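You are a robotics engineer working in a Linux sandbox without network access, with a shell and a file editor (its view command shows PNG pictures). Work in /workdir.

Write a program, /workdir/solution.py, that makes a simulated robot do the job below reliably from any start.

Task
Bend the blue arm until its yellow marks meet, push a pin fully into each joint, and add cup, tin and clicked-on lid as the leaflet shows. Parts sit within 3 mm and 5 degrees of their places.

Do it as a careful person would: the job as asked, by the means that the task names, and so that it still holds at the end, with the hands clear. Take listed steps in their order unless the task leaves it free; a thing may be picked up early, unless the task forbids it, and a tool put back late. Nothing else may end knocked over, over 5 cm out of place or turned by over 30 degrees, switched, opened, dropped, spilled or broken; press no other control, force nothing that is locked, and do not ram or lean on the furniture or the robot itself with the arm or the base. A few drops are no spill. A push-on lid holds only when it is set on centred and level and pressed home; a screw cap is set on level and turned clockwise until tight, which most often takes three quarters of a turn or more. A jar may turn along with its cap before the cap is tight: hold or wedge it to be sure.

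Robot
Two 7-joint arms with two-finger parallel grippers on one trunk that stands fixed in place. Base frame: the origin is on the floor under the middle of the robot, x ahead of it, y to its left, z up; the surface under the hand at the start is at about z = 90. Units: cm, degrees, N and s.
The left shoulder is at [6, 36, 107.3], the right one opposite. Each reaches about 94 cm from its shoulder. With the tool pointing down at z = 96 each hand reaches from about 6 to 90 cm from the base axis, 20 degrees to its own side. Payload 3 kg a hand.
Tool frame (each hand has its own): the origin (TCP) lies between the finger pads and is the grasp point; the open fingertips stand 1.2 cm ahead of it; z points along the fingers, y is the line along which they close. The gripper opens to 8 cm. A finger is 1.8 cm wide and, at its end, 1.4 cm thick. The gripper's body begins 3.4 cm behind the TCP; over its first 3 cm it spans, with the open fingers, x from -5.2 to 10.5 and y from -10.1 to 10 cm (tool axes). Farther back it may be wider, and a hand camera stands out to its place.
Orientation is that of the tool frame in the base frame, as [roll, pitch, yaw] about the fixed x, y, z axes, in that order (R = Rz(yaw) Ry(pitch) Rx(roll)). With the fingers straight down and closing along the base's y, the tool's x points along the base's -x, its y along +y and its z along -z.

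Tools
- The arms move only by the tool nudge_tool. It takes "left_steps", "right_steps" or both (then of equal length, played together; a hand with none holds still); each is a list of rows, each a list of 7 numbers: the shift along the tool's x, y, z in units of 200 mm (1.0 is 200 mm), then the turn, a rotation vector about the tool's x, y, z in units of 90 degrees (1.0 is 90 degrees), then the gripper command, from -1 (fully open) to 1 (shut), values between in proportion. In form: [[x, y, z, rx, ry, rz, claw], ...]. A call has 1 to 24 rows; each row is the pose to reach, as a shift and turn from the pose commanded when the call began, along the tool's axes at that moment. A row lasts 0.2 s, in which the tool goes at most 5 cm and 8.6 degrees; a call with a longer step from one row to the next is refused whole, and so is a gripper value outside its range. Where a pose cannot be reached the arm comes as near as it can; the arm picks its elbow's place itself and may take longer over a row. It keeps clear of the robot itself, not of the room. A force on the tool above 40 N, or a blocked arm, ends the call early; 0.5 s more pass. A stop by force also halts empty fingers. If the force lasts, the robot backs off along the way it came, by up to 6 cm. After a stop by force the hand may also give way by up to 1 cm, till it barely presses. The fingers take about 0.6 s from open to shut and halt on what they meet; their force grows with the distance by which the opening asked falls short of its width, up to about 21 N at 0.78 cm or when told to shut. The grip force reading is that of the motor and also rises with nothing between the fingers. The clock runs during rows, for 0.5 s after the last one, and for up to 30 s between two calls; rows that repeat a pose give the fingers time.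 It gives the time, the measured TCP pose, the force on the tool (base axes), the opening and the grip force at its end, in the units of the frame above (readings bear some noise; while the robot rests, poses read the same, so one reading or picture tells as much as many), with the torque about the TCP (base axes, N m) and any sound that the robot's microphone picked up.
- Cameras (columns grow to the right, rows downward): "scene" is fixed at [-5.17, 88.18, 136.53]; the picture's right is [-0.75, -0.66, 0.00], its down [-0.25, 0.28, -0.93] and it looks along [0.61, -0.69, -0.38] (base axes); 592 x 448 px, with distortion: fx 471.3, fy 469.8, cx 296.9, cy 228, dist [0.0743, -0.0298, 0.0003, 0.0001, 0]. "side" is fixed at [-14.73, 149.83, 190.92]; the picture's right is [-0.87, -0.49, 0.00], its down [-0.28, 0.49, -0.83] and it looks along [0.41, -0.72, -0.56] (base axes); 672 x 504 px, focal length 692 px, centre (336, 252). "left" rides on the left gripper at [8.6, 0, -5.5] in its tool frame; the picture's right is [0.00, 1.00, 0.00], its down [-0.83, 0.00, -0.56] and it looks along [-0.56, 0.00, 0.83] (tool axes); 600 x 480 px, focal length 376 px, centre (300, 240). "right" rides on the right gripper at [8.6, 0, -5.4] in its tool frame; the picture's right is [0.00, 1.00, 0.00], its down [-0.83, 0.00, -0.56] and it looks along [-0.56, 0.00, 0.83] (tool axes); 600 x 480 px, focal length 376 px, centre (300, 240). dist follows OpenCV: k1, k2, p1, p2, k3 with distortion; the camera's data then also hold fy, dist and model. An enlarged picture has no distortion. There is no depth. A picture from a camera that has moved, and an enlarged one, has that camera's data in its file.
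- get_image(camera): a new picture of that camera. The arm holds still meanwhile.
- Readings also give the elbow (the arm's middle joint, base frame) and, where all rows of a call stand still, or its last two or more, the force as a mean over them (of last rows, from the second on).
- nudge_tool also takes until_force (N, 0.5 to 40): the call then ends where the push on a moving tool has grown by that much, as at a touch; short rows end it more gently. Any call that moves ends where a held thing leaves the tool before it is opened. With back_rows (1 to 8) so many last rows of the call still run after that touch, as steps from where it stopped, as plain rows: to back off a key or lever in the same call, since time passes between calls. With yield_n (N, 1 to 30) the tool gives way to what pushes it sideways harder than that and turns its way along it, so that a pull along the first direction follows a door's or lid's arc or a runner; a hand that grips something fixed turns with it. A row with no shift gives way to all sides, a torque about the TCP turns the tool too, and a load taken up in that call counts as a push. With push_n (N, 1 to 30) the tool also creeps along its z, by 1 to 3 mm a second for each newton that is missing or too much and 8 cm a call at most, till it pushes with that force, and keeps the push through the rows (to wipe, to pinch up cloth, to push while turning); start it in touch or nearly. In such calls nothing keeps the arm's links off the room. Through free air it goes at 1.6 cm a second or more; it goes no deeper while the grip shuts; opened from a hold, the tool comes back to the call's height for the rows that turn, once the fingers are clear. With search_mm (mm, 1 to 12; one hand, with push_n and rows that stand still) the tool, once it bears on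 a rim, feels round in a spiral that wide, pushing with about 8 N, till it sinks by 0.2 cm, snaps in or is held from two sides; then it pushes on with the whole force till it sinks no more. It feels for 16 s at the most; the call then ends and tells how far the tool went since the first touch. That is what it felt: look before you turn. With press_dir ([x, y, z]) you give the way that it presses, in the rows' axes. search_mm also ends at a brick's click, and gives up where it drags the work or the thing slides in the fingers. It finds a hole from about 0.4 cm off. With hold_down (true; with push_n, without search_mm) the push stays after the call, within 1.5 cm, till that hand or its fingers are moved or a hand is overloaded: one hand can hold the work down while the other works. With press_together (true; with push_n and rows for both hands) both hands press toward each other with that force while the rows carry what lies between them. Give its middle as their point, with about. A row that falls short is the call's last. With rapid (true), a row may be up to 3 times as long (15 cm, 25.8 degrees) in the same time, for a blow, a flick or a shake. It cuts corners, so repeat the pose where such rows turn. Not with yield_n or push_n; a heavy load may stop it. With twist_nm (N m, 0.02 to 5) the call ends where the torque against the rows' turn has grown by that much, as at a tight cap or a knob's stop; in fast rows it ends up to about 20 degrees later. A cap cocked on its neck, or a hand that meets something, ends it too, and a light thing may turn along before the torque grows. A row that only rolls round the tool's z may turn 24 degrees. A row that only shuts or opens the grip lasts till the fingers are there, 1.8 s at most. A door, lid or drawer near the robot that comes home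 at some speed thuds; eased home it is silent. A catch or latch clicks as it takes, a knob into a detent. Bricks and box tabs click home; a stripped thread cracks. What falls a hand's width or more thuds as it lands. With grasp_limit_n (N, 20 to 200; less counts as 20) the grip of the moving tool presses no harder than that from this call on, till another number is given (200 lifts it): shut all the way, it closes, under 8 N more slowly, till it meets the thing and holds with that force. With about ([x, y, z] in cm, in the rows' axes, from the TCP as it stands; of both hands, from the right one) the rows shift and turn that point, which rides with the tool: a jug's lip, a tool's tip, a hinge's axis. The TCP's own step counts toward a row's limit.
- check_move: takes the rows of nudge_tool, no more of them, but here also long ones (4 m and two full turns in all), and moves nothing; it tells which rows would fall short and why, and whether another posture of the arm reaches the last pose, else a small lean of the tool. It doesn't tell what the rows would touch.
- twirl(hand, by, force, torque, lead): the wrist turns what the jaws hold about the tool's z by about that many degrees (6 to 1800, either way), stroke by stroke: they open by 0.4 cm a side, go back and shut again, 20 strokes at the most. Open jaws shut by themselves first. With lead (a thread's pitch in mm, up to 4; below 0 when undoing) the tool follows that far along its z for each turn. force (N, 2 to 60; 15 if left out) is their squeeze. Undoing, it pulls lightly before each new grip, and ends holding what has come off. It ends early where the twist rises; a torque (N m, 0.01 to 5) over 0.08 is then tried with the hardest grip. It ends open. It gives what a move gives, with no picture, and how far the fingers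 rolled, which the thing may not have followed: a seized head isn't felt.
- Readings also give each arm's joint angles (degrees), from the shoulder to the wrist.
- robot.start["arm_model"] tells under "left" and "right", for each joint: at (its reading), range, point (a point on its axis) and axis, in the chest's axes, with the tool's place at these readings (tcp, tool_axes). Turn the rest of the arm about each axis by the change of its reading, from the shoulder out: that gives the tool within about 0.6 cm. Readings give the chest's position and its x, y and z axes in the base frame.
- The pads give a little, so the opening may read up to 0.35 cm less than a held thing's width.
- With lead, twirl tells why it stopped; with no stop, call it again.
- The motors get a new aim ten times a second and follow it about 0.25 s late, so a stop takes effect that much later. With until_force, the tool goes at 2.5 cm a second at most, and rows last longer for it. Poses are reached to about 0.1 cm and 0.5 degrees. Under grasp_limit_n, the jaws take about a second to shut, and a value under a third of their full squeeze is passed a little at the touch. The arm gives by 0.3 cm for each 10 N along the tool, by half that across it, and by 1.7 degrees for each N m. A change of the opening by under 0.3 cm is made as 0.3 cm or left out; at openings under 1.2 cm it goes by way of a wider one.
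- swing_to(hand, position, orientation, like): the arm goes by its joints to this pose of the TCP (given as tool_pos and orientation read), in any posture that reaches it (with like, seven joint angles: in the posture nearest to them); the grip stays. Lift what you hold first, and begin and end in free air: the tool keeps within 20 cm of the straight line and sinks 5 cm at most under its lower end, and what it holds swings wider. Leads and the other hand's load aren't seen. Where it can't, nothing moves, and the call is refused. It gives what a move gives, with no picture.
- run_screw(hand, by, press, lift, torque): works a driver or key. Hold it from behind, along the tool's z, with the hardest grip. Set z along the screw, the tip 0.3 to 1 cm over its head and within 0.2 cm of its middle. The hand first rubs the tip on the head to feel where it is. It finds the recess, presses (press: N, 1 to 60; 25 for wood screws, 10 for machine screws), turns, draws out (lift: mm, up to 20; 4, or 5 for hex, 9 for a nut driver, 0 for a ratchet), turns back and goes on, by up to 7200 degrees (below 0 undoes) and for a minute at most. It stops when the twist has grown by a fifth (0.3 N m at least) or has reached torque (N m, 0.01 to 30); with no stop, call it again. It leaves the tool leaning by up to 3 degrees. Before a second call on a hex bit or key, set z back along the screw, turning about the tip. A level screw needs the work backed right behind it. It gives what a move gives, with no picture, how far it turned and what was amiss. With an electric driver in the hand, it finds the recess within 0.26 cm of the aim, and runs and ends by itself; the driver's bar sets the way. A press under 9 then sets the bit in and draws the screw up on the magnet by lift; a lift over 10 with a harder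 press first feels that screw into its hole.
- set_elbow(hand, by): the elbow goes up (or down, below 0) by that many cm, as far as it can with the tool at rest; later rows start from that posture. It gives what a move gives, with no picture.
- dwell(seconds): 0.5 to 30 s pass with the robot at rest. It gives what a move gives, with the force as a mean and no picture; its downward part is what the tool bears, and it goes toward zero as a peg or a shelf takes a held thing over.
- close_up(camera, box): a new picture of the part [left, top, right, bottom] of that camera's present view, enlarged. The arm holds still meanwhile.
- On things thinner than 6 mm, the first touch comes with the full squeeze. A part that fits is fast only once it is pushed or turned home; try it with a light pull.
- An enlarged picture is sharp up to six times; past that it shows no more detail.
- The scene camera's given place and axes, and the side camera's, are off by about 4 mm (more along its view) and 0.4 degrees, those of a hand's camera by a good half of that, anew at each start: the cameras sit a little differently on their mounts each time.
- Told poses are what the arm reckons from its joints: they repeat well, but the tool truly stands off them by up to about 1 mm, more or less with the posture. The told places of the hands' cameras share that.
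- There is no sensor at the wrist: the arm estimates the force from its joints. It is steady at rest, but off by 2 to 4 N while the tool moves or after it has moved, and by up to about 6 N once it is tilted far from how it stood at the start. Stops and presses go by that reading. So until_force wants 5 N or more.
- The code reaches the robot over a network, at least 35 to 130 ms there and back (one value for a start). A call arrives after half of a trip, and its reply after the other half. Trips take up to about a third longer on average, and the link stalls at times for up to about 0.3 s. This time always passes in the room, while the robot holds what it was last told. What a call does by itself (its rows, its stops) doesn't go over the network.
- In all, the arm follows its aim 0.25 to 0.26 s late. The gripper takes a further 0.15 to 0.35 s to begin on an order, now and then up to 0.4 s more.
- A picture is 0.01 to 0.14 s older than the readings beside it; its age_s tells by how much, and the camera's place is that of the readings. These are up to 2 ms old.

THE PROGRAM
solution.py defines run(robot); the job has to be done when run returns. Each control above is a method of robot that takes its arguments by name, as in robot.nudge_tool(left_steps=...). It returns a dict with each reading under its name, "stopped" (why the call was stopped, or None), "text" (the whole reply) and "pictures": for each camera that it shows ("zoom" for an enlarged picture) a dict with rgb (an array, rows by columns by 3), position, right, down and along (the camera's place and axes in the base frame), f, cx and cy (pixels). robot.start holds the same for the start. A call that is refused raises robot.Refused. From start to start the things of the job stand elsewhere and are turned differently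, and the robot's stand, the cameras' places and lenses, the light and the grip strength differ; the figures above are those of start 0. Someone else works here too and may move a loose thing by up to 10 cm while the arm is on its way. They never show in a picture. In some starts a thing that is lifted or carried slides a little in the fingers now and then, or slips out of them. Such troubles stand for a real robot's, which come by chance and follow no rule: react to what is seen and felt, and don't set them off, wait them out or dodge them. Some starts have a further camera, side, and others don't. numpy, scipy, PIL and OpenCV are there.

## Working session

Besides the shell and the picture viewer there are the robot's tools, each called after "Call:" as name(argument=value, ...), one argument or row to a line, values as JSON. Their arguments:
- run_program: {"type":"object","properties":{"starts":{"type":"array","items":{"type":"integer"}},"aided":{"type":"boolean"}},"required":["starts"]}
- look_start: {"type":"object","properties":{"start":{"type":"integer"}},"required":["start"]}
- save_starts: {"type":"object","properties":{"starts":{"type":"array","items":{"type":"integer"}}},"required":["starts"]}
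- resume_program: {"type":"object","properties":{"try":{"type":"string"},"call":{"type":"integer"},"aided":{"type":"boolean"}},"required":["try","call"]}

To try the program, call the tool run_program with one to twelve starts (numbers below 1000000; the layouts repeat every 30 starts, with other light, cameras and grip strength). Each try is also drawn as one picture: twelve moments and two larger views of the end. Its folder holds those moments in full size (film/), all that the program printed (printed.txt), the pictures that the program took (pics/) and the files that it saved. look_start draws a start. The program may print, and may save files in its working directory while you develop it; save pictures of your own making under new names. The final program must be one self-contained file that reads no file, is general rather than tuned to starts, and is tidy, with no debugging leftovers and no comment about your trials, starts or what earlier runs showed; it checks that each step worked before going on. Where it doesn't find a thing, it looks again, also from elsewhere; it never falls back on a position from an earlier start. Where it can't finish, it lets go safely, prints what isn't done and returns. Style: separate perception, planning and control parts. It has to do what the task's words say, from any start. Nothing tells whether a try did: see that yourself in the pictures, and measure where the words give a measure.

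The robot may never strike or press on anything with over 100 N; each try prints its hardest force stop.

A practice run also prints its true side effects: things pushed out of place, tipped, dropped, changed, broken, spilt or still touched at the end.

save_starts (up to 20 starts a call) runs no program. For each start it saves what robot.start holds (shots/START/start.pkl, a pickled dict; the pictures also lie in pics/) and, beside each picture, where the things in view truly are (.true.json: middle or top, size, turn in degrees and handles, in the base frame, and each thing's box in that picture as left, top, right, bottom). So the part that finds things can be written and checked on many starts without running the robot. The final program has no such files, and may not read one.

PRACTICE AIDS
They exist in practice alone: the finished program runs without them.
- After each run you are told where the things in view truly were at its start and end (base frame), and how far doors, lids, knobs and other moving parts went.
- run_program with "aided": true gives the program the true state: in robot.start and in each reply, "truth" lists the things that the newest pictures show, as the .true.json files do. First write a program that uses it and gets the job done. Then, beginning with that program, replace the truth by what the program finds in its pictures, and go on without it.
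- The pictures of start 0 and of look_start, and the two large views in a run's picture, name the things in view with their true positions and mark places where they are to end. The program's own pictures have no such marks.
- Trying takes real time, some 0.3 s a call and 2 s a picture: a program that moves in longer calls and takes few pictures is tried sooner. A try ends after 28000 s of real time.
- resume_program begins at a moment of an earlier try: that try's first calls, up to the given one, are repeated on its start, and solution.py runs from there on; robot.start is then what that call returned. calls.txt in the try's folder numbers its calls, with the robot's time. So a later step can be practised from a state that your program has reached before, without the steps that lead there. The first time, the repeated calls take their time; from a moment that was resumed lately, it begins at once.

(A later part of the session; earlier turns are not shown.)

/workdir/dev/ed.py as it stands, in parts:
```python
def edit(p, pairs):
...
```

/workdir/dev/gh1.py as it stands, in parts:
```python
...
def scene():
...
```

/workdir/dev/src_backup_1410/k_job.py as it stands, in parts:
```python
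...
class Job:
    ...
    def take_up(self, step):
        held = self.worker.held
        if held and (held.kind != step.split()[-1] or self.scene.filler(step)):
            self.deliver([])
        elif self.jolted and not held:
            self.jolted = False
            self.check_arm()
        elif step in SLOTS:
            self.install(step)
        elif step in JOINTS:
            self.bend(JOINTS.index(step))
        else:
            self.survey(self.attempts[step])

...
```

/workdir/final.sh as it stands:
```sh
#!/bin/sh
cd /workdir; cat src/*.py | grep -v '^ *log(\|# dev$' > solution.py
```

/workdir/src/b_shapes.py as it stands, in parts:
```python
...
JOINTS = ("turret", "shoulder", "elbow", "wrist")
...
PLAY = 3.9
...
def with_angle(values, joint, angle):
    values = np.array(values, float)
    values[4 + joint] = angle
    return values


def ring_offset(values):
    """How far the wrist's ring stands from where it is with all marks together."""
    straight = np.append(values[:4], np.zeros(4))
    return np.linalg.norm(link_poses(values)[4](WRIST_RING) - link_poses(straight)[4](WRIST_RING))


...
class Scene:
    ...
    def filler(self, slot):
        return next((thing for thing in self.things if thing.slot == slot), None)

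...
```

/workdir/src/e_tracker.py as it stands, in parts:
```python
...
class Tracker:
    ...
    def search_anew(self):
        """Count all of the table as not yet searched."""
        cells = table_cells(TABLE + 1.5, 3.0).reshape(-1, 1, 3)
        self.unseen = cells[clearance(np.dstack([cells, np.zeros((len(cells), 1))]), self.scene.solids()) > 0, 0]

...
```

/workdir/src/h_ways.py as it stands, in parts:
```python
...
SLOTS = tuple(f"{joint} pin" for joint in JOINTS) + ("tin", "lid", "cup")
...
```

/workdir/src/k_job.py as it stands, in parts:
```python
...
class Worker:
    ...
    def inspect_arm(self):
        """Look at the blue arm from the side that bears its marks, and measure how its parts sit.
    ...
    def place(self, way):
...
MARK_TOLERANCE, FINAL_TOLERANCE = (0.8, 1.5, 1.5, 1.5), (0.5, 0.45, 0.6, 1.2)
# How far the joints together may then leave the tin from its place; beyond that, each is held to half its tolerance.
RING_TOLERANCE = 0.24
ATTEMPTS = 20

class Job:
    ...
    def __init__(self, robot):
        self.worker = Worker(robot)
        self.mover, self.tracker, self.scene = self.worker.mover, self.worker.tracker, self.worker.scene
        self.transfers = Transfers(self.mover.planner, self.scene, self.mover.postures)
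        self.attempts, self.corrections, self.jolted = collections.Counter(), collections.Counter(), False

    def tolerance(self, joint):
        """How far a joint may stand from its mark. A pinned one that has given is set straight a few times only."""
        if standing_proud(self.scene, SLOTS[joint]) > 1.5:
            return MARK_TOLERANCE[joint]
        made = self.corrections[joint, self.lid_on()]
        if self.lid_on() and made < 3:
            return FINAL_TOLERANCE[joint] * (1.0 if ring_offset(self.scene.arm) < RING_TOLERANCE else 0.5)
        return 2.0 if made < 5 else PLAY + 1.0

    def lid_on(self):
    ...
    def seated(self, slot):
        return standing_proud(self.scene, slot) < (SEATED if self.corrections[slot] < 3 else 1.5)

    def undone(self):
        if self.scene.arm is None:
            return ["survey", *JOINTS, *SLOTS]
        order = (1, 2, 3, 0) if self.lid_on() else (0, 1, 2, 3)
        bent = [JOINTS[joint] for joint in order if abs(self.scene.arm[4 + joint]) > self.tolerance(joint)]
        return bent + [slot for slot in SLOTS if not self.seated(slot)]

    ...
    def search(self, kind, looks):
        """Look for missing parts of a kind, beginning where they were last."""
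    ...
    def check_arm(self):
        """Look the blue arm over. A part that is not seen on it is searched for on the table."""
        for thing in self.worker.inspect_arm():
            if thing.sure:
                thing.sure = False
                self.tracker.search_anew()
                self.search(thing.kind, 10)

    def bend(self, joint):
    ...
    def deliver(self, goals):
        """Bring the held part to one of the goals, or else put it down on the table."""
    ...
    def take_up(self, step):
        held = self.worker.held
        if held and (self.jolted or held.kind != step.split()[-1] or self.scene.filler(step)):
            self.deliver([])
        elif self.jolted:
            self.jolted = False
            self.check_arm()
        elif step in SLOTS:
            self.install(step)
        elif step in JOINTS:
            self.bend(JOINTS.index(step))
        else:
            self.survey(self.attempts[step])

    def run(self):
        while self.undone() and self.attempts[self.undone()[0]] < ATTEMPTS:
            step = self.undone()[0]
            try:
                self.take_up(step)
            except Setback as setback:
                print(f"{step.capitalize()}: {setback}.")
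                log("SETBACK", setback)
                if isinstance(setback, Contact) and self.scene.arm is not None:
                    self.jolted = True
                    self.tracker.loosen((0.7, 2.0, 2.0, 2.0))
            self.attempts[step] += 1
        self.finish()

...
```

```bash
cd /workdir; grep -B12 -A22 "SETBACK no free" runs/054_start77/log.txt | cut -c1-200; cat src/g_motion.py
```

```text
   swing right [-38 -36 29 141 96 14 -71] [-19 -30 44 132 99 1 -36] [-18 -29 44 132 98 1 -35] off 1.20 784.10 
   swing right [-18 -29 44 132 98 1 -35] [2 -23 57 122 101 -13 -1] [2 -23 58 122 102 -13 -2] off 1.15 786.60 
   swing right [2 -23 58 122 102 -13 -2] [-33 -25 85 143 140 -11 -6] [-34 -25 86 144 136 -11 -2] off 4.23 788.40 
   swing right [-34 -25 86 144 136 -11 -2] [-38 -38 83 147 124 7 -33] [-38 -40 83 147 122 8 -31] off 2.43 790.70 
   swing right [-38 -40 83 147 122 8 -31] [-43 -51 81 151 108 24 -60] [-43 -51 81 151 108 24 -60] off 0.16 792.30 
place cup [-43 -51 81 151 108 24 -60] 2.52 (195 2 0.00) [52.77 -15.02 90.75]
  look True [58.55 -1.50 90.07 0.04 -0.02 0.24 0.07 0.55] 9 9 9 - - 6 2 - - 8 - 262 () (0.00 0.10 0.10 0.30)
  held 1.00 171 ([3.23 -0.05 3.08] [-0.72 0.01 -0.69]) true ([1.38 0.02 1.27] -51.00 0 model mid [1.36 -0.03 1.29])
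   open True 0.15
  look True [58.53 -1.49 90.08 0.04 -0.01 0.23 0.07 0.56] 8 7 9 - - - - - - - - 135 () (0.00 0.10 0.10 0.30)
   open True 0.16
  in - -0.02 [1.50 -0.10 1.10] [52.74 -14.99 90.83]
SETBACK no free route
   swing right [-42 -51 80 151 108 24 -61] [-31 -40 71 145 109 44 -35] [-32 -42 71 145 110 46 -35] off 1.91 810.70 
   swing right [-32 -42 71 145 110 46 -35] [-21 -29 61 139 110 64 -9] [-18 -26 59 139 108 62 -10] off 2.79 812.00 
   swing right [-18 -26 59 139 108 62 -10] [-10 -18 51 134 110 84 17] [-9 -17 50 134 110 84 17] off 1.09 813.40 
   swing right [-9 -17 50 134 110 84 17] [1 -7 42 128 111 105 43] [3 -6 39 128 110 104 43] off 2.49 814.80 
   swing right [3 -6 39 128 110 104 43] [-16 -23 42 141 82 85 12] [-13 -22 40 141 81 83 12] off 3.09 816.50 
   swing right [-13 -22 40 141 81 83 12] [-33 -40 43 154 53 65 -19] [-30 -38 40 154 51 63 -18] off 3.10 817.90 
   swing right [-30 -38 40 154 51 63 -18] [-20 -40 15 137 22 82 -19] [-21 -40 15 137 22 82 -20] off 0.60 819.40 
   swing right [-21 -40 15 137 22 82 -20] [-7 -40 -13 120 -9 99 -19] [-8 -40 -13 120 -8 99 -19] off 0.38 820.90 


# --------------------------------------------------------------------------
# Planning: keeping clear of things
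# --------------------------------------------------------------------------

# The room that fingers, gripper and arm must keep, and what all of them keep more in a swing.
FINGER_ROOM, GRIPPER_ROOM, ARM_ROOM, SWING_ROOM = 0.12, 0.4, 1.2, 2.0
# How near a joint may come to its limit, and how far it may turn in one swing.
JOINT_ROOM, HOP = 6.0, 45.0


def balls(xs, ys, zs, radius):
    return np.array([(x, y, z, radius) for x in xs for y in ys for z in zs], float)


GRIPPER = np.vstack([
    balls((-1.55, 1.55), np.linspace(-9.7, 9.7, 15), (-3.9,), 0.5),
    balls((0,), np.linspace(-8.2, 8.2, 8), (-6.0, -8.6), 2.15),
    balls((-4.8, -3.3), (-1.25, 1.25), (-4.9, -6.35, -7.8), 0.45),
    [(x, y, -12.0, 1.3) for x, y in circle(3.2, n=10)],
    balls((-1.0, 1.0), (-7.4, -4.6, 4.6, 7.4), (-12.5,), 2.0), balls((0,), (-9.2, 9.2), (-11.3,), 1.4),
    [(0, 0, -9.0, 3.3), (0, 0, -14.5, 4.5), (8.9, 0, -6.6, 2.1), (6.0, 0, -8.0, 0.9), (4.2, 0, -8.8, 0.9)],
]) + (0, 0, 0, GRIPPER_ROOM)


def finger_balls(gap):
    """Points on both fingers, with the room that they need as radius."""
    sections = ((1.2, 0.41, (0, 0.7, 1.4)), (1.06, 0.75, (0, 0.7, 1.4)), (0.6, 0.88, (0, 1.4)),
                (-0.55, 0.88, (0, 1.45)), (-1.5, 1.0, (0.8, 2.1)), (-2.4, 1.05, (1.0, 2.6)), (-3.4, 1.05, (2.6,)))
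    return np.vstack([balls((-half, half), [side * (gap / 2 + y) for y in ys for side in (1, -1)], (z,), FINGER_ROOM)
                      for z, half, ys in sections])


def carried(spheres, places, turns):
    """Spheres of shape (m, 4) or (n, m, 4), put into each of n frames."""
    centres = spheres[..., :3] @ turns.transpose(0, 2, 1) + places[:, None]
    return np.concatenate([centres, np.broadcast_to(spheres[..., 3:], centres.shape[:2] + (1,))], -1)


def clearance(spheres, obstacles, reach=4.0):
    """For each row of spheres, the least distance from the obstacles, up to reach."""
    centres, radii = spheres[..., :3].reshape(-1, 3), spheres[..., 3].reshape(-1)
    x, y, z = np.ascontiguousarray(centres.T)
    pad = radii + reach
    least = np.full(len(centres), reach)
    for solid, pose in obstacles:
        corners = pose(solid.corners)
        low, high = corners.min(0), corners.max(0)
        near = np.flatnonzero((z - pad < high[2]) & (y - pad < high[1]) & (y + pad > low[1])
                              & (x - pad < high[0]) & (x + pad > low[0]))
        if len(near):
            apart = solid.clearance((centres[near] - pose.p) @ pose.R) - radii[near]
            least[near] = np.minimum(least[near], apart)
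    return least.reshape(spheres.shape[:-1]).min(-1)


def above(spheres, height):
    return (spheres[..., 2] - spheres[..., 3]).min(-1) - height


def apart(a, b):
    """The least distance between two sets of spheres, row by row."""
    between = np.linalg.norm(a[..., :, None, :3] - b[..., None, :, :3], axis=-1)
    return (between - a[..., :, None, 3] - b[..., None, :, 3]).min((-1, -2))


class Body:
    """Spheres that cover one of the robot's arms."""

    def __init__(self, chain):
        self.chain = chain
        shoulder, upper, elbow, wrist = chain.points[1:5]
        mirror = np.sign(chain.axes[4] @ (wrist - elbow))
        ahead, side, tool = mirror * chain.axes[4], mirror * chain.axes[5], chain.home
        motor = tool(Z * -20.7)
        near = [(0, shoulder - 12 * Z, 7), (0, shoulder - 24 * Z, 9), (1, shoulder - 6 * chain.axes[1], 7),
                (1, shoulder + 6 * chain.axes[1], 7)]
        near += [(2, shoulder + (upper - shoulder) * share, 6.5) for share in (0.3, 0.55, 0.8)]
        middle = [(2, elbow + chain.axes[3] * out, 6.3) for out in (-5, 5)]
        middle += [(4, wrist - ahead * back + side * out, radius)
                   for back, out, radius in ((30, 0, 6.2), (22, 1.5, 6.0), (15, 6, 4.3))]
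        far = [(4, wrist - 8 * ahead + 8.5 * side, 4.0), (4, wrist + 8 * side, 5.8), (4, wrist + 3 * side, 5.4),
               (5, wrist - side, 4.8), (5, (wrist + motor) / 2 - tool.z, 5.4), (5, motor - 3.5 * tool.z, 5.0),
               (5, motor + tool.z, 4.8)]
        hand = [(6, tool(centre), radius) for centre, radius in (
            ((0, 0, -1), 4.5), ((0, -7, -7), 4.5), ((0, 7, -7), 4.5), ((-1, 0, -8), 5), ((8.5, 0, -7), 2.6),
            ((0, -6.5, -12), 3.2), ((0, 6.5, -12), 3.2))]
        parts = near + middle + far + hand
        self.links = np.array([link for link, _, _ in parts])
        self.spheres = np.array([(*centre, radius) for _, centre, radius in parts])
        self.near, self.middle, self.far = np.cumsum([len(near), len(middle), len(far)])

    def at(self, q):
        """The spheres, the tool's places and the tool's axes for joint angles of shape (n, 7)."""
        R, p = self.chain.frames(q)
        spheres = np.tile(self.spheres, (len(q), 1, 1))
        spheres[..., :3] = np.einsum("nmab,mb->nma", R[:, self.links], self.spheres[:, :3]) + p[:, self.links]
        return spheres, p[:, 6] + R[:, 6] @ self.chain.home.p, R[:, 6] @ self.chain.home.R


class Step:
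    """One pose of a way, with the fingers' gap, the load, and what is to be kept clear of there.

    The gripper and the arm keep clear of the obstacles and of the touched solids, the fingers of
    the obstacles only. The load's spheres are given in the tool's frame.
    """

    def __init__(self, pose, gap, obstacles, touched=(), load=None, room=0.0):
        self.pose, self.gap, self.load, self.room = pose, gap, load, room
        self.obstacles, self.touched = obstacles, touched


class Way:
    """Steps for a hand to go through in straight lines. The first and last lie in free air."""

    def __init__(self, steps, cost, choice=None, group=None, thing=None, hold=None, goal=None):
        self.steps, self.cost, self.choice, self.group = steps, cost, choice, group
        self.thing, self.hold, self.goal = thing, hold, goal
        self.hand = self.joints = None

    @property
    def poses(self):
        return [step.pose for step in self.steps]

    def with_room(self, share, leeway=0.0):
        """This way, asking for only a share of the extra room that its ends keep, less some leeway."""
        for step in self.steps:
            step.room = share * step.room - leeway
        return self


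class Planner:
    """Chooses among ways, and finds postures and swings for them."""

    def __init__(self, start):
        chest = Pose(start["chest position"], np.array(start["chest axes"], float).T)
        self.chains = {hand: Chain(start["arm_model"][hand], chest) for hand in HANDS}
        self.bodies = {hand: Body(self.chains[hand]) for hand in HANDS}
        self.stands = np.array([(*picture["position"], 8.0) for name, picture in start["pictures"].items()
                                if name not in HANDS]).reshape(-1, 4)
        self.floor = TABLE
        self.random = np.random.default_rng(0)

    def hand_slack(self, steps):
        """For steps among the same obstacles: the room to spare, and that from the table."""
        places = np.array([step.pose.p for step in steps])
        turns = np.array([step.pose.R for step in steps])
        outlines = {gap: finger_balls(gap) for gap in {step.gap for step in steps}}
        fingers = np.array([outlines[step.gap] for step in steps])
        if steps[0].load is not None:
            fingers = np.concatenate([fingers, [step.load for step in steps]], 1)
        fingers, gripper = carried(fingers, places, turns), carried(GRIPPER, places, turns)
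        first = steps[0]
        slack = np.minimum(clearance(fingers, first.obstacles),
                           clearance(gripper, list(first.obstacles) + list(first.touched)))
        slack = np.minimum(slack, above(gripper, self.floor))
        return slack - first.room, above(fingers, self.floor) - first.room

    def arm_slack(self, hand, q, postures, obstacles):
        """The room that the arm's links have to spare from the things, the table and the robot."""
        body = self.bodies[hand]
        spheres = body.at(q)[0]
        links = spheres[:, body.near:body.far]
        other = np.vstack([self.bodies[OTHER[hand]].at(postures[OTHER[hand]][None])[0][0], self.stands])
        return np.min([clearance(links, obstacles, 6.0) - ARM_ROOM, above(links, self.floor) - ARM_ROOM,
                       links[..., 0].min(1) + 14, apart(spheres[:, body.near:], other) - 3,
                       apart(spheres[:, body.middle:], spheres[:, :body.near]) - 1,
                       apart(spheres[:, body.far:], spheres[:, body.near:body.middle]) + 1], 0)

    def clear_ways(self, ways):
        """The ways on which the hand touches nothing, made dearer the closer they pass."""
        least = np.full(len(ways), 1.5)
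        left = np.arange(len(ways))
        for k in np.argsort([step.room for step in ways[0].steps], kind="stable") if ways else ():
            if len(left):
                slack, height = self.hand_slack([ways[i].steps[k] for i in left])
                least[left] = np.minimum(least[left], slack + ways[0].steps[k].room / 2)
                left = left[(slack > 0) & (height > 0)]
        for i in left:
            ways[i].cost += 1.5 * (1.5 - least[i]) ** 2
        return [ways[i] for i in left]

    def track(self, hand, ways, q, postures, lenient=False):
        """What it costs the arm to go through each way from its posture q; inf where it cannot."""
        chain = self.chains[hand]
        least_room, least_slack, rounds = (JOINT_ROOM / 3, -ARM_ROOM / 3, 8) if lenient else (JOINT_ROOM, 0.0, 4)
        room, slack, bend = chain.room(q), np.full(len(q), 4.0), np.full(len(q), 20.0)
        for k, step in enumerate(ways[0].steps):
            live = np.flatnonzero((room > least_room) & (slack > least_slack))
            if len(live):
                poses = [ways[i].steps[k].pose for i in live]
                q[live], reached = chain.solve(np.array([pose.p for pose in poses]),
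                                               np.array([pose.R for pose in poses]), q[live], rounds)
                room[live] = np.minimum(room[live], np.where(reached, chain.room(q[live]), 0))
                solids = list(step.obstacles) + list(step.touched)
                slack[live] = np.minimum(slack[live], self.arm_slack(hand, q[live], postures, solids) - step.room)
                bend[live] = np.minimum(bend[live], chain.wrist_bend(q[live]))
        cost = 3 * np.maximum(0, 1 - room / 30) ** 2 + 2 * (1 - slack / 4) ** 2 + 1.5 * (1 - bend / 20) ** 2
        return np.where((room > least_room) & (slack > least_slack), cost, np.inf)

    def reachable(self, hand, ways, postures, keep=10, seeds=8):
        """Copies of the cheapest clear ways of each group that a hand can take, with a posture for each."""
        chain, now = self.chains[hand], postures[hand]
        groups = {}
        for way in sorted(ways, key=lambda way: way.cost):
            groups.setdefault(way.group, []).append(way)
        tried = [way for group in groups.values() for way in group[:keep] for _ in range(seeds)]
        if not tried:
            return []
        q = chain.at + self.random.normal(size=(len(tried), 7)) * (40, 20, 40, 20, 60, 30, 0)
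        q[:, 6] = self.random.uniform(chain.low[6], chain.high[6], len(q))
        q[::seeds] = now
        q, reached = chain.solve(np.array([way.steps[0].pose.p for way in tried]),
                                 np.array([way.steps[0].pose.R for way in tried]),
                                 np.clip(q, chain.low + 5, chain.high - 5), 30)
        costs = self.track(hand, tried, q.copy(), postures) + 0.004 * np.linalg.norm(q - now, axis=1)
        costs = np.where(reached, costs, np.inf).reshape(-1, seeds)
        found = []
        for row, best in enumerate(costs.argmin(1)):
            if np.isfinite(costs[row, best]):
                way = copy.copy(tried[row * seeds])
                way.hand, way.joints, way.cost = hand, q[row * seeds + best], way.cost + costs[row, best]
                found.append(way)
        return sorted(found, key=lambda way: way.cost)

    def still_open(self, hand, way, postures):
        """Whether a way can be taken from the posture that the arm has now, with less to spare than was planned."""
        log("   open", bool(self.clear_ways([copy.copy(way.with_room(0.0, 0.0))])), self.track(hand, [way], postures[hand][None].copy(), postures)[0])
        return bool(self.clear_ways([way.with_room(0.0, 0.08)])) and np.isfinite(
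            self.track(hand, [way], postures[hand][None].copy(), postures, lenient=True)[0])

    def swing_slack(self, hand, q, postures, step):
        _, places, turns = self.bodies[hand].at(q)
        outline = [GRIPPER, finger_balls(step.gap)] + ([] if step.load is None else [step.load])
        spheres = carried(np.vstack(outline), places, turns)
        over_table = places[:, 0] - (-np.inf if step.load is None else AREA_X[0])
        return np.min([clearance(spheres, step.obstacles), above(spheres, self.floor), over_table,
                       self.arm_slack(hand, q, postures, step.obstacles)], 0)

    def route(self, hand, goal, postures, step, roundabout=False):
        """Postures that lead to the goal by straight joint moves through free air, or None."""
        chain, start = self.chains[hand], postures[hand]
        ends = self.swing_slack(hand, np.array([start, goal]), postures, step)

        def free(a, b):
            q = np.linspace(a, b, 2 + int(np.abs(b - a).max() / 2.5))
            wanted = np.min([np.full(len(q), SWING_ROOM + 1.0)] + [
                slack - 0.4 + 0.04 * np.abs(q - end).max(1) for slack, end in zip(ends, (start, goal))], 0)
            return (self.swing_slack(hand, q, postures, step) > wanted).all()

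        trees = [[[start]], [[goal]]]
        paths = [[start, goal]] if not roundabout and free(start, goal) else []
        for attempt in range(0 if paths else 500):
            if len(paths) >= 4 or (paths and attempt > 80):
                break
            centre = start + (goal - start) * self.random.uniform()
            via = np.clip(centre + self.random.normal(size=7) * min(45, 12 + 0.4 * attempt),
                          chain.low + 20, chain.high - 20)
            if self.swing_slack(hand, via[None], postures, step)[0] > SWING_ROOM + 1.0:
                nearest = [min(tree, key=lambda path: np.linalg.norm(path[-1] - via)) for tree in trees]
                joined = [free(path[-1], via) for path in nearest]
                if all(joined):
                    paths.append(nearest[0] + [via] + nearest[1][::-1])
                elif any(joined):
                    trees[joined.index(True)].append(nearest[joined.index(True)] + [via])
        if not paths:
            return None
        path = min(paths, key=lambda path: np.linalg.norm(np.diff(path, axis=0), axis=1).sum())
        hops, i = [], 0
        while i < len(path) - 1:
            j = next(j for j in range(len(path) - 1, i, -1)
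                     if j == i + 1 or (not roundabout and free(path[i], path[j])))
            hops, i = hops + self.hops(hand, path[i], path[j]), j
        return hops

    def hops(self, hand, a, b):
        """A joint move cut into pieces in which no joint turns far and the tool neither strays nor sinks much."""
        places = self.bodies[hand].at(np.linspace(a, b, 13))[1]
        strays = np.linalg.norm(places - np.linspace(places[0], places[-1], 13), axis=1).max()
        sinks = min(places[0, 2], places[-1, 2]) - places[:, 2].min()
        if np.abs(b - a).max() < HOP and strays < 13 and sinks < 3:
            return [b]
        return self.hops(hand, a, (a + b) / 2) + self.hops(hand, (a + b) / 2, b)
```

```bash
cd /workdir/dev && python3 - <<'E'
from ed import edit
edit('k_job.py',[
('''# How far the joints together may then leave the tin from its place; beyond that, each is held to half its tolerance.
RING_TOLERANCE = 0.24
''','''# How far all joints together may then leave the ring from its place.
RING_TOLERANCE = 0.26
'''),
('''            return FINAL_TOLERANCE[joint] * (1.0 if ring_offset(self.scene.arm) < RING_TOLERANCE else 0.5)
        return 2.0 if made < 5 else PLAY + 1.0
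''','''            return 0.0 if joint == self.straying_joint() else FINAL_TOLERANCE[joint]
        return 2.0 if made < 5 else PLAY + 1.0

    def straying_joint(self):
        """Where the ring stands too far from its place, the joint that has most to do with that."""
        arm = self.scene.arm
        if ring_offset(arm) < RING_TOLERANCE:
            return None
        return min(range(len(JOINTS)), key=lambda joint: ring_offset(with_angle(arm, joint, 0)))
'''),
('self.attempts, self.corrections, self.jolted = collections.Counter(), collections.Counter(), False',
 'self.attempts, self.corrections, self.unchecked = collections.Counter(), collections.Counter(), False'),
('''        return bent + [slot for slot in SLOTS if not self.seated(slot)]''',
 '''        return ["check"] * self.unchecked + bent + [slot for slot in SLOTS if not self.seated(slot)]'''),
('''        for thing in self.worker.inspect_arm():
            if thing.sure:
                thing.sure = False
                self.tracker.search_anew()
                self.search(thing.kind, 10)
''','''        self.unchecked = True
        for thing in self.worker.inspect_arm():
            if thing.sure:
                thing.sure = False
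                self.tracker.search_anew()
                self.search(thing.kind, 10)
        self.unchecked = False
'''),
('''        if held and (self.jolted or held.kind != step.split()[-1] or self.scene.filler(step)):
            self.deliver([])
        elif self.jolted:
            self.jolted = False
            self.check_arm()
''','''        if held and (held.kind != step.split()[-1] or self.scene.filler(step)):
            self.deliver([])
        elif step == "check":
            self.check_arm()
'''),
('''                    self.jolted = True
''','''                    self.unchecked = True
''')])
E
cd ..; sh build.sh; grep -n "jolted" src/*.py; sed -n '/^class Job/,$p' src/k_job.py | head -70; cat src/e_tracker.py
```

```text
class Job:
    """Goes through the leaflet, always taking up the first step that is not done."""

    def __init__(self, robot):
        self.worker = Worker(robot)
        self.mover, self.tracker, self.scene = self.worker.mover, self.worker.tracker, self.worker.scene
        self.transfers = Transfers(self.mover.planner, self.scene, self.mover.postures)
        self.attempts, self.corrections, self.unchecked = collections.Counter(), collections.Counter(), False

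    def tolerance(self, joint):
        """How far a joint may stand from its mark. A pinned one that has given is set straight a few times only."""
        if standing_proud(self.scene, SLOTS[joint]) > 1.5:
            return MARK_TOLERANCE[joint]
        made = self.corrections[joint, self.lid_on()]
        if self.lid_on() and made < 3:
            return 0.0 if joint == self.straying_joint() else FINAL_TOLERANCE[joint]
        return 2.0 if made < 5 else PLAY + 1.0

    def straying_joint(self):
        """Where the ring stands too far from its place, the joint that has most to do with that."""
        arm = self.scene.arm
        if ring_offset(arm) < RING_TOLERANCE:
            return None
        return min(range(len(JOINTS)), key=lambda joint: ring_offset(with_angle(arm, joint, 0)))

    def lid_on(self):
        return self.scene.filler("lid") is not None

    def seated(self, slot):
        return standing_proud(self.scene, slot) < (SEATED if self.corrections[slot] < 3 else 1.5)

    def undone(self):
        if self.scene.arm is None:
            return ["survey", *JOINTS, *SLOTS]
        order = (1, 2, 3, 0) if self.lid_on() else (0, 1, 2, 3)
        bent = [JOINTS[joint] for joint in order if abs(self.scene.arm[4 + joint]) > self.tolerance(joint)]
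        return ["check"] * self.unchecked + bent + [slot for slot in SLOTS if not self.seated(slot)]

    def survey(self, attempt):
        self.worker.survey(3 * min(attempt, 1) * heading(140 * attempt))
        for kind in COUNTS:
            self.search(kind, 4)

    def search(self, kind, looks):
        """Look for missing parts of a kind, beginning where they were last."""
        near = next((thing.pose.p for thing in self.scene.loose(kind) if not thing.sure), self.scene.arm[:3])
        for _ in range(looks):
            spot = self.tracker.next_to_search(near) if self.tracker.missing(kind) > 0 else None
            if spot is None:
                return
            with contextlib.suppress(Setback):
                self.worker.inspect_spot(spot)

    def check_arm(self):
        """Look the blue arm over. A part that is not seen on it is searched for on the table."""
        self.unchecked = True
        for thing in self.worker.inspect_arm():
            if thing.sure:
                thing.sure = False
                self.tracker.search_anew()
                self.search(thing.kind, 10)
        self.unchecked = False

    def bend(self, joint):
        self.corrections[joint, self.lid_on()] += bool(self.scene.filler(SLOTS[joint]))
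        way = self.mover.cheapest([bend_ways(self.scene, joint, grips) for grips in GRIPS[joint]])
        if way is None:
            raise Setback("there is no way to take hold of it")
        try:
            self.worker.bend(joint, way)


# --------------------------------------------------------------------------
# Perception: keeping the scene up to date
# --------------------------------------------------------------------------

COUNTS = {"cup": 1, "pin": 4, "tin": 1, "lid": 1}
MOUNT_SPREAD = (0.2, 0.2, 0.3, 0.25, 0.25, 0.25)
# How far the tool may truly stand off its told pose.
STRAY_SPREAD = (0.07, 0.07, 0.07, 0.1, 0.1, 0.1)
# Shifts and turns that a part may have made between the fingers, the least first.
SLIPS = sorted(itertools.product((0, -0.25, 0.25, -0.5, 0.5), (0, -10, 10, -20, 20, -30, 30)),
               key=lambda slip: 30 * abs(slip[0]) + abs(slip[1]))
# The share of a part's edges that a picture has to confirm.
TRUSTED = 0.52


def convincing(kind, pose, fit, count):
    """Whether a fit shows a loose part.

    A pin's head alone does not tell which way round it lies, and a vessel on its side is easily
    mistaken for any two long edges.
    """
    if fit.quality <= TRUSTED or fit.count <= count:
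        return False
    if kind == "pin":
        shown, shares = fit.by_group([1] * len(PARTS[kind]))
        return shown[1] < 15 or shares[1] > 0.3
    return abs(pose.z[2]) > 0.9 or fit.evenness > 0.35


class Tracker:
    """Follows the things on the table, and learns how each hand's camera truly sits on its mount.

    The scene holds the blue arm where it stands relative to the tool's told pose at the last look;
    offset tells how far that is from its true place.
    """

    def __init__(self):
        self.scene = Scene()
        self.mounts, self.offset = np.zeros(12), np.zeros(8)
        self.covariance = np.diag(np.square((1, 1, 0.05, 4, 1, 1, 1, 1) + 2 * MOUNT_SPREAD))
        self.unseen = np.zeros((0, 3))

    @staticmethod
    def camera(view, mounts, stray=np.zeros(6)):
        first = 6 * HANDS.index(view.hand)
        true_mount = view.tool @ small_pose(stray) @ CAMERA @ small_pose(mounts[first:first + 6])
        return true_mount @ (view.tool @ CAMERA).inverse() @ view.told

    def calibrate(self, views):
        """Learn a camera's mount from its open fingers, which stand alike in all of its views."""
        blend = copy.copy(views[0])
        blend.rgb, blend.gap = np.mean([view.rgb for view in views], 0), None
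        fingers = [(solid, blend.tool) for solid in finger_solids(views[0].gap)]
        first = 6 * HANDS.index(blend.hand)
        guesses = [self.mounts + shift * np.eye(12)[first + axis]
                   for axis, shift in ((0, 0.0), (0, -0.25), (0, 0.25), (1, -0.25), (1, 0.25))]
        fit = max((fit_edges([blend], lambda _: fingers, guess, self.covariance[8:, 8:], (0.7, 0.4, 0.2, 0.1, 0.06),
                             lambda values, _: self.camera(blend, values), spacing=0.1, tolerance=0.04)
                   for guess in guesses), key=lambda fit: fit.quality)
        if fit.quality > 0.7:
            self.mounts, self.covariance[8:, 8:] = fit.values, fit.covariance + np.eye(12) * 0.02 ** 2

    def survey(self, views):
        """Find the blue arm, the furniture and the parts. Tells whether the blue arm was found."""
        scene = self.scene
        for hand in HANDS:
            self.calibrate([view for view in views if view.hand == hand])
        for view in views:
            view.camera = self.camera(view, self.mounts)
        scene.arm = np.append(find_base(views), np.zeros(4))
        if not self.find_joints(views):
            scene.arm = None
            return False
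        for name, solid, find in (("holder", HOLDER, find_holder), ("leaflet", LEAFLET, find_leaflet)):
            pose = find(views, scene.solids())
            if pose is not None:
                scene.furniture[name] = (solid, pose)
        self.search_anew()
        self.search(views)
        return True

    def fit_arm(self, views, arm, covariance, reaches, links=5):
        """Fit the first links of the blue arm, the cameras' mounts and how the tool strays in each view."""
        prior = np.concatenate([arm, self.mounts, np.zeros(6 * len(views))])
        return fit_edges(views, lambda values: self.scene.assembly(values[:8], links), prior,
                         block_diag(covariance, np.diag(np.square(STRAY_SPREAD * len(views)))), reaches,
                         lambda values, i: self.camera(views[i], values[8:20], values[20 + 6 * i:]),
                         self.scene.solids(links=0), 0.5)

    def adopt(self, fit, views):
        """Take a fit over if all links agree with the views, and tell whether they do."""
        sizes = [len(items) for items in LINKS] + [len(PARTS[thing.kind]) for thing in self.scene.riders()]
        shown, shares = fit.by_group(sizes)
        self.last=fit;fit.parts=(shown,shares)  # dev
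        good = fit.quality > 0.6 and fit.count > 40 and (shares[:5][shown[:5] > 30] > 0.5).all()
        if good:
            self.covariance, self.mounts = fit.covariance[:20, :20], fit.values[8:20]
            self.offset[:3] = -views[0].tool.R @ fit.values[20:23] * (len(views) == 1)
            self.scene.set_arm(fit.values[:8] + self.offset)
        for view in views:
            view.camera = self.camera(view, self.mounts)
        return good

    def find_joints(self, views):
        """Find all joint angles afresh, from the base outward."""
        arm, covariance = self.scene.arm - self.offset, self.covariance.copy()
        covariance[4:8, 4:8] += np.eye(4) * 10.0 ** 2
        for joint in range(4):
            arm = self.fit_arm(views, arm, covariance, (1.0, 0.5, 0.25), joint + 1).values[:8]
            arm[4 + joint] = find_angle(views, arm, joint, self.scene.solids(links=0))
        return self.adopt(self.fit_arm(views, arm, covariance, (0.8, 0.4, 0.2, 0.12)), views)

    def loosen(self, spreads):
        """Take in that each joint may have turned by about so much."""
        self.covariance[4:8, 4:8] += np.diag(np.square(spreads))

    def follow_arm(self, view):
        """Refit the blue arm. Tells whether the view shows it as expected."""
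        return self.adopt(self.fit_arm([view], self.scene.arm - self.offset, self.covariance, (0.7, 0.4, 0.2, 0.12)),
                          [view])

    def follow_parts(self, view, held=None):
        """Refit the loose parts that the view should show, and look for any that have been moved."""
        scene = self.scene
        for thing in scene.things:
            others = scene.solids([thing])
            if thing is held or not thing.sure:
                thing.sightings = []
            if thing.link is None and thing is not held and view.sees(thing.skin(), others).mean() > 0.5:
                guess = self.way_up(thing, view, others) if thing.fallen and thing.kind != "pin" else thing.pose
                pose, fit = fit_resting(thing.kind, guess, [view], scene, others)
                if convincing(thing.kind, pose, fit, 15):
                    thing.pose, thing.sure = pose, True
                elif view.shows(thing, others, 0.7):
                    thing.sure = False
        self.search([view])

    def way_up(self, thing, view, others):
        """The resting pose of a fallen vessel that agrees best with its latest views; one alone may mislead."""
        thing.sightings = thing.sightings[-3:] + [view]
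        fits = self.fits_near(thing.kind, view.project(thing.middle), view, thing.sightings, others, True)
        return best_of([fit_resting(thing.kind, thing.pose, thing.sightings, self.scene, others)] + fits)[0]

    def proud(self, thing, seat, way, view):
        """How far a part that was put in along a way stands out of its seat; None where the view does not show it."""
        if abs(unit(seat.p - view.camera.p) @ way) > 0.9:
            return None
        others, spread = self.scene.solids([thing]), (0.05, 0.05, 0.4, 1, 1, 1)
        fits = [fit_part(thing.kind, seat.shifted(-out * way), [view], others, spread, axes_along(way), spacing=0.2)
                for out in (np.arange(0, SHAFT - 0.5, 0.6) if thing.kind == "pin" else (0.0,))]
        pose, fit = best_of(fits)
        self.last=fit  # dev
        return (seat.p - pose.p) @ way if fit.quality > TRUSTED and fit.count > 15 else None

    def missing(self, kind):
        return COUNTS[kind] - sum(thing.sure for thing in self.scene.things if thing.kind == kind)

    def search_anew(self):
        """Count all of the table as not yet searched."""
        cells = table_cells(TABLE + 1.5, 3.0).reshape(-1, 1, 3)
        self.unseen = cells[clearance(np.dstack([cells, np.zeros((len(cells), 1))]), self.scene.solids()) > 0, 0]

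    def next_to_search(self, near):
        """The spot that is nearest to a given one among those not yet searched, or None."""
        if not len(self.unseen):
            return None
        nearest = np.linalg.norm(self.unseen - near, axis=1).argmin()
        spot = self.unseen[nearest]
        self.unseen = self.unseen[np.linalg.norm(self.unseen - spot, axis=1) > 4]
        return spot

    def search(self, views):
        scene = self.scene
        for kind, view in itertools.product(COUNTS, views):
            if self.missing(kind) > 0 or kind in ("pin", "cup"):
                self.search_view(kind, view, views)
        for kind in COUNTS:
            if self.missing(kind) <= 0:
                scene.things = [thing for thing in scene.things if thing.sure or thing.kind != kind]
        for view in views:
            if len(self.unseen):
                rays = [view.sees(self.unseen + shift, scene.solids()) for shift in (2 * X, -2 * X, 2 * Y, -2 * Y)]
                close = np.linalg.norm(self.unseen - view.camera.p, axis=1) < 62
                self.unseen = self.unseen[(np.sum(rays, 0) < 3) | ~close]

    def fits_near(self, kind, pixel, view, views, others, any_way_up):
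        """The best fit near a pixel of a part that rests as usual, and of one that does not; each if it convinces."""
        found = []
        for rests in (RESTS[kind][:1], RESTS[kind][1:])[:1 + any_way_up]:
            fits = [fit_resting(kind, guess, views, self.scene, others)
                    for guess in distinct(matching_poses(view, kind, pixel, rests, self.scene, others))[:3]]
            if fits and convincing(kind, *best_of(fits), 25):
                found.append(best_of(fits))
        return found

    def search_view(self, kind, view, views):
        def lost():
            return [thing for thing in self.scene.things if not thing.sure]

        for pixel in eye_catchers(view, kind, self.scene.solids(lost())):
            known = self.scene.solids(lost())
            fits = self.fits_near(kind, pixel, view, views, known, any(thing.kind == kind for thing in lost()))
            if fits:
                thing = Thing(kind, best_of(fits)[0])
                if view.shows(thing, known, 0.4) and clearance(thing.bulk(), known) > -0.7:
                    self.enter(thing, view)

    def enter(self, found, view):
        """Add a part to the scene, as the nearest one of its kind that has been lost if there is any."""
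        lost = [thing for thing in self.scene.loose(found.kind) if not thing.sure]
        if lost:
            thing = min(lost, key=lambda thing: np.linalg.norm(thing.pose.p - found.pose.p))
            thing.pose, thing.sure, thing.sightings = found.pose, True, [view]
        else:
            self.scene.things.append(found)

    def in_hand(self, thing, view):
        """The pose of a held part: the least slip among those that explain its outline best. None if none does."""
        def score(pose, fit):
            end_on = thing.kind == "pin" and fit.by_group([1, 1, 1])[0][1] < 8
            likelihood = math.exp(-(angle_between(pose.z, thing.pose.z) / 35) ** 2) * (0.3 if end_on else 1.0)
            return fit.length * fit.quality ** 12 * likelihood

        pivot = thing.pose(Z * EYE_CATCHER[thing.kind][0])
        sight = Pose(pivot, axes(pivot - view.camera.p, view.tool.R[:, 1]))
        guesses = [sight @ Pose(Y * shift, spin(X * turn)) @ sight.inverse() @ thing.pose for shift, turn in SLIPS]
        others = self.scene.solids([thing])
        fits = [fit_part(thing.kind, guess, [view], others, (0.05, 0.3, 0.15, 8, 1, 1), sight.R,
                         (0.2, 0.12, 0.08, 0.06), close=True, spacing=0.12) for guess in guesses]
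        scores = np.array([score(pose, fit) for pose, fit in fits])
        pose, fit = fits[np.argmax(scores >= 0.9 * scores.max())]
        self.last=fit  # dev
        return pose if fit.quality > TRUSTED and fit.count > 25 else None
```

Call:
run_program(
  starts=[75,93],
  aided=true,
)

```text
start 75: the program ran to its end; ended at 812 s after 440 calls; force stops 0; side effects: none; picture: runs/055_start75/film.png
truly, at the start (base frame, cm): red locking pin middle [71.7, 24.4, 90.8], turned -173.0 degrees; red locking pin middle [40.2, 34.3, 90.8], turned 22.0 degrees; red locking pin middle [47.9, 37.0, 90.8], turned 10.0 degrees; red locking pin middle [39.3, 11.4, 90.8], turned -120.0 degrees; small shaker tin middle [56.8, -15.8, 93.5], turned 58.0 degrees; small orange cup middle [57.3, -24.8, 92.6], turned 54.0 degrees; small shaker lid middle [43.0, -17.4, 91.7], turned 171.0 degrees; blue wrist middle [70.9, -5.6, 105.1], turned to 45.0 degrees (shut -45.0, open 75.0); blue forearm middle [69.1, 2.4, 108.7], turned to -60.0 degrees (shut -90.0, open 15.0); blue upper arm middle [60.6, 12.4, 105.8], turned to 30.0 degrees (shut -30.0, open 45.0); pin holder middle [55.0, 41.0, 92.0], turned -90.0 degrees; blue turret middle [59.0, 18.8, 96.9], turned to 30.0 degrees (shut -45.0, open 60.0); leaflet middle [87.0, 38.3, 103.3], turned -87.0 degrees
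truly, at the end (base frame, cm): red locking pin middle [57.2, 4.6, 106.8], turned 84.0 degrees; red locking pin middle [57.1, 18.8, 102.4], turned -90.0 degrees; red locking pin middle [57.2, 13.2, 118.2], turned -89.0 degrees; red locking pin middle [55.6, 23.2, 94.1], turned 57.0 degrees; small shaker tin middle [57.3, -2.0, 104.9], turned 72.0 degrees; small orange cup middle [52.7, 5.1, 93.4], turned 85.0 degrees; small shaker lid middle [57.3, -2.1, 109.2], turned -158.0 degrees; pin holder middle [55.0, 41.0, 92.0], turned -90.0 degrees
truly, parts that move: blue wrist turns from -45 (shut) to 75 (open) degrees: 45 at the start, -0.6 to 45 on the way, 0.1 at the end; blue forearm turns from -90 (shut) to 15 (open) degrees: -60 at the start, -60 to 4.6 on the way, 0.2 at the end; blue upper arm turns from -30 (shut) to 45 (open) degrees: 30 at the start, 0 to 30.2 on the way, 0.3 at the end; blue turret turns from -45 (shut) to 60 (open) degrees: 30 at the start, 0.2 to 30.8 on the way, 0.3 at the end
Done.

start 93: the program ran to its end; ended at 778 s after 438 calls; force stops 0; side effects: none; picture: runs/055_start93/film.png
truly, at the start (base frame, cm): red locking pin middle [73.7, 28.6, 90.8], turned -174.0 degrees; red locking pin middle [48.5, 18.4, 90.8], turned 79.0 degrees; red locking pin middle [44.2, 9.8, 90.8], turned 156.0 degrees; red locking pin middle [46.1, -17.1, 90.8], turned -25.0 degrees; small shaker tin middle [69.4, -26.6, 93.5], turned 73.0 degrees; small orange cup middle [56.7, -36.3, 92.6], turned 1.0 degrees; small shaker lid middle [48.3, -37.7, 91.7], turned 13.0 degrees; blue upper arm middle [65.6, -2.6, 105.8], turned to 30.0 degrees (shut -30.0, open 45.0); blue turret middle [64.0, 3.8, 96.9], turned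 to 30.0 degrees (shut -45.0, open 60.0); blue wrist middle [75.9, -20.6, 105.1], turned to 45.0 degrees (shut -45.0, open 75.0); blue forearm middle [74.1, -12.6, 108.7], turned to -60.0 degrees (shut -90.0, open 15.0); pin holder middle [60.0, 26.0, 92.0], turned -90.0 degrees; leaflet middle [91.4, 30.7, 103.3], turned -88.0 degrees
truly, at the end (base frame, cm): red locking pin middle [62.2, -1.7, 118.2], turned -89.0 degrees; red locking pin middle [62.2, -10.3, 106.9], turned 82.0 degrees; red locking pin middle [62.1, 3.8, 102.4], turned -91.0 degrees; red locking pin middle [60.6, 8.2, 94.1], turned 40.0 degrees; small shaker tin middle [62.4, -16.8, 105.0], turned 129.0 degrees; small orange cup middle [57.7, -10.0, 93.4], turned -58.0 degrees; small shaker lid middle [62.4, -16.8, 109.4], turned 52.0 degrees
truly, parts that move: blue upper arm turns from -30 (shut) to 45 (open) degrees: 30 at the start, -0.4 to 30.1 on the way, 0.1 at the end; blue turret turns from -45 (shut) to 60 (open) degrees: 30 at the start, 0.1 to 30.7 on the way, 0.2 at the end; blue wrist turns from -45 (shut) to 75 (open) degrees: 45 at the start, -0.3 to 45.1 on the way, -0.3 at the end; blue forearm turns from -90 (shut) to 15 (open) degrees: -60 at the start, -60 to 4.6 on the way, 0.1 at the end
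Elbow pin: a swing was stopped: stopped (right hand): the held thing left the tool; the commanded pose is now the measured one.
Check: the pin slipped out of the fingers.
Done.
```

```bash
cd /workdir; sh final.sh; awk 'length>120' solution.py; python3 -c "import solution"; grep -n "log(\|# dev\|truth\|\.last\b\|open(" solution.py; python3 -m pyflakes solution.py 2>&1 | head; wc -l solution.py; cat src/a_geometry.py
```

```text
536:    return np.log(rgb + 8.0) @ np.asarray(tint, np.float32)
612:        logs = np.log(colours + 8.0)
819:    logs = cv2.GaussianBlur(np.log(view.rgb + 8.0), (0, 0), 0.9 * blur)
1436:    def still_open(self, hand, way, postures):
2244:            if self.planner.still_open(hand.name, way, self.mover.postures(hand.name)):
python3.13: No module named pyflakes
2636 solution.py
"""Pose the blue training arm, pin its joints, and add tin, lid and cup.

Parts of this file: geometry, shapes, perception, planning, control, the job.
Lengths are in cm, angles in degrees, forces in N, all in the robot's base frame.
"""
import collections
import contextlib
import copy
import itertools
import math

import cv2
import numpy as np
from scipy.linalg import block_diag, eigvalsh
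from scipy.spatial.transform import Rotation

# --------------------------------------------------------------------------
# Geometry
# --------------------------------------------------------------------------

X, Y, Z = np.eye(3)
HANDS = ("left", "right")
SIDE = {"left": 1.0, "right": -1.0}
OTHER = {"left": "right", "right": "left"}
TABLE = 90.0


def vec(*values):
    return np.array(values, float)


def unit(v):
    v = np.asarray(v, float)
    return v / np.maximum(np.linalg.norm(v, axis=-1, keepdims=True), 1e-12)


def polar(degrees):
    return vec(math.cos(math.radians(degrees)), math.sin(math.radians(degrees)))


def heading(degrees):
    return np.append(polar(degrees), 0.0)


def azimuth(v):
    return math.degrees(math.atan2(v[1], v[0]))


def angle_between(a, b):
    return math.degrees(math.acos(float(np.clip(unit(a) @ unit(b), -1, 1))))


def spin(degrees):
    """Rotation matrix of a rotation vector that is given in degrees."""
    return cv2.Rodrigues(np.radians(np.asarray(degrees, float)))[0]


def spin_of(matrix):
    return np.degrees(Rotation.from_matrix(matrix).as_rotvec())


def axes(z, x):
    """Axes with the given z, and with x as near to the given one as can be."""
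    z = unit(z)
    x = unit(x - z * (x @ z))
    return np.column_stack([x, np.cross(z, x), z])


def axes_along(z):
    return axes(z, X if abs(unit(z)[0]) < 0.8 else Y)


class Pose:
    """A place p and axes R."""

    def __init__(self, p=(0, 0, 0), R=None):
        self.p = np.array(p, float)
        self.R = np.eye(3) if R is None else R

    def __matmul__(self, other):
        return Pose(self.p + self.R @ other.p, self.R @ other.R)

    def __call__(self, points):
        return np.asarray(points, float) @ self.R.T + self.p

    def inverse(self):
        return Pose(-self.R.T @ self.p, self.R.T)

    def shifted(self, by):
        return Pose(self.p + by, self.R)

    def backed(self, by):
        return self.shifted(-by * self.z)

    def distance(self, other):
        """Length and angle between two poses."""
        return np.linalg.norm(other.p - self.p), np.linalg.norm(spin_of(self.R.T @ other.R))

    def line_to(self, other, step, turn):
        """Evenly spaced poses up to the other one, without this one."""
        length, angle = self.distance(other)
        n = max(1, math.ceil(length / step), math.ceil(angle / turn))
        twist = spin_of(self.R.T @ other.R)
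        return [Pose(self.p + (other.p - self.p) * i / n, self.R @ spin(twist * i / n))
                for i in range(1, n + 1)]

    @property
    def z(self):
        return self.R[:, 2]


def small_pose(six):
    return Pose(six[:3], spin(six[3:6]))


class Solid:
    """A convex body through parallel loops with the same number of corners.

    tint weighs the logarithms of red, green and blue so that the body stands out from what
    lies behind it; it is zero for bare metal and None where the outline is of no use.
    """

    def __init__(self, loops, tint=None, creases=False):
        loops = np.array(loops)
        self.corners, self.numbers = loops.reshape(-1, 3), np.arange(loops.size // 3).reshape(loops.shape[:2])
        self.tint, self.creases = tint, creases
        self.middle = self.corners.mean(0)
        first, n = loops[0], loops.shape[1]
        cap = np.cross(first[n // 3] - first[0], first[2 * n // 3] - first[0])
        sides = np.cross(np.roll(loops[:-1], -1, 1) - loops[:-1], loops[1:] - loops[:-1])
        normals = unit(np.vstack([sides.reshape(-1, 3), cap, cap]))
        anchors = np.vstack([self.corners[:-n], first[0], loops[-1, 0]])
        self.normals = normals * np.sign(((anchors - self.middle) * normals).sum(1))[:, None]
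        self.offsets = (self.normals * anchors).sum(1)

    def clearance(self, points):
        """A lower bound of each point's distance from the body; negative inside."""
        return (points @ self.normals.T - self.offsets).max(-1)

    def hit(self, eye, rays):
        """How many ray lengths from the eye each ray meets the body; inf where it does not."""
        slope = rays @ self.normals.T
        room = self.offsets - self.normals @ eye
        t = room / np.where(np.abs(slope) < 1e-9, 1e-9, slope)
        enter = np.where(slope < 0, t, -np.inf).max(1)
        leave = np.where(slope >= 0, t, np.inf).min(1)
        return np.where((enter < leave) & (enter > 0), enter, np.inf)

    def edges(self, eye):
        """Pairs of corner numbers for the edges that an eye sees as outline or crease."""
        numbers, n = self.numbers, self.numbers.shape[1]
        facing = self.normals @ eye > self.offsets
        sides = facing[:-2].reshape(-1, n)
        faces = np.vstack([np.full(n, facing[-2]), sides, np.full(n, facing[-1])])
        round_shown = (faces[:-1] | faces[1:]) if self.creases else (faces[:-1] != faces[1:])
        return np.vstack([np.dstack([numbers[:-1], numbers[1:]])[sides != np.roll(sides, 1, 1)],
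                          np.dstack([numbers, np.roll(numbers, -1, 1)])[round_shown]])


class Decal:
    """A flat patch on a surface: a mark, a cap or a hole."""

    def __init__(self, loop, normal, tint):
        self.corners, self.normal, self.tint = loop, normal, tint
        self.middle = loop.mean(0)

    def edges(self, eye):
        here = np.arange(len(self.corners))
        facing = unit(eye - self.middle) @ self.normal > 0.3
        return np.column_stack([here, np.roll(here, -1)])[:len(here) if facing else 0]


def circle(radius, centre=(0, 0), n=40):
    a = np.arange(n) * 2 * np.pi / n
    return np.column_stack([np.cos(a), np.sin(a)]) * radius + centre


def rounded(discs, n=48):
    """The outline of the hull of discs, each (u, v, radius)."""
    a = (np.arange(n) + 0.5) * 2 * np.pi / n
    ways = np.column_stack([np.cos(a), np.sin(a)])
    discs = np.asarray(discs, float)
    outer = discs[(ways @ discs[:, :2].T + discs[:, 2]).argmax(1)]
    return outer[:, :2] + ways * outer[:, 2:]


def rectangle(u0, u1, v0, v1):
    return vec((u0, v0), (u1, v0), (u1, v1), (u0, v1))


def dash(degrees, inner, outer, width, centre=(0, 0)):
    c, s = polar(degrees)
    return rectangle(inner, outer, -width / 2, width / 2) @ vec((c, s), (-s, c)) + centre


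def at_x(loop, x):
    return np.column_stack([np.full(len(loop), x), loop])


def at_z(loop, z):
    return np.column_stack([loop, np.full(len(loop), z)])


def slab_x(loop, x0, x1, tint=None):
    return Solid([at_x(loop, x0), at_x(loop, x1)], tint)


def slab_z(loop, z0, z1, tint=None):
    return Solid([at_z(loop, z0), at_z(loop, z1)], tint)


def box(x0, x1, y0, y1, z0, z1, tint=None):
    return slab_z(rectangle(x0, x1, y0, y1), z0, z1, tint)


def lathe(profile, tint=None, creases=False, centre=(0, 0), n=32):
    """A round body about z; its profile lists (z, radius)."""
    return Solid([at_z(circle(radius, centre, n), z) for z, radius in profile], tint, creases)


def drum(z0, z1, radius, tint=None, creases=False, centre=(0, 0), n=40):
    return lathe(((z0, radius), (z1, radius)), tint, creases, centre, n)
```

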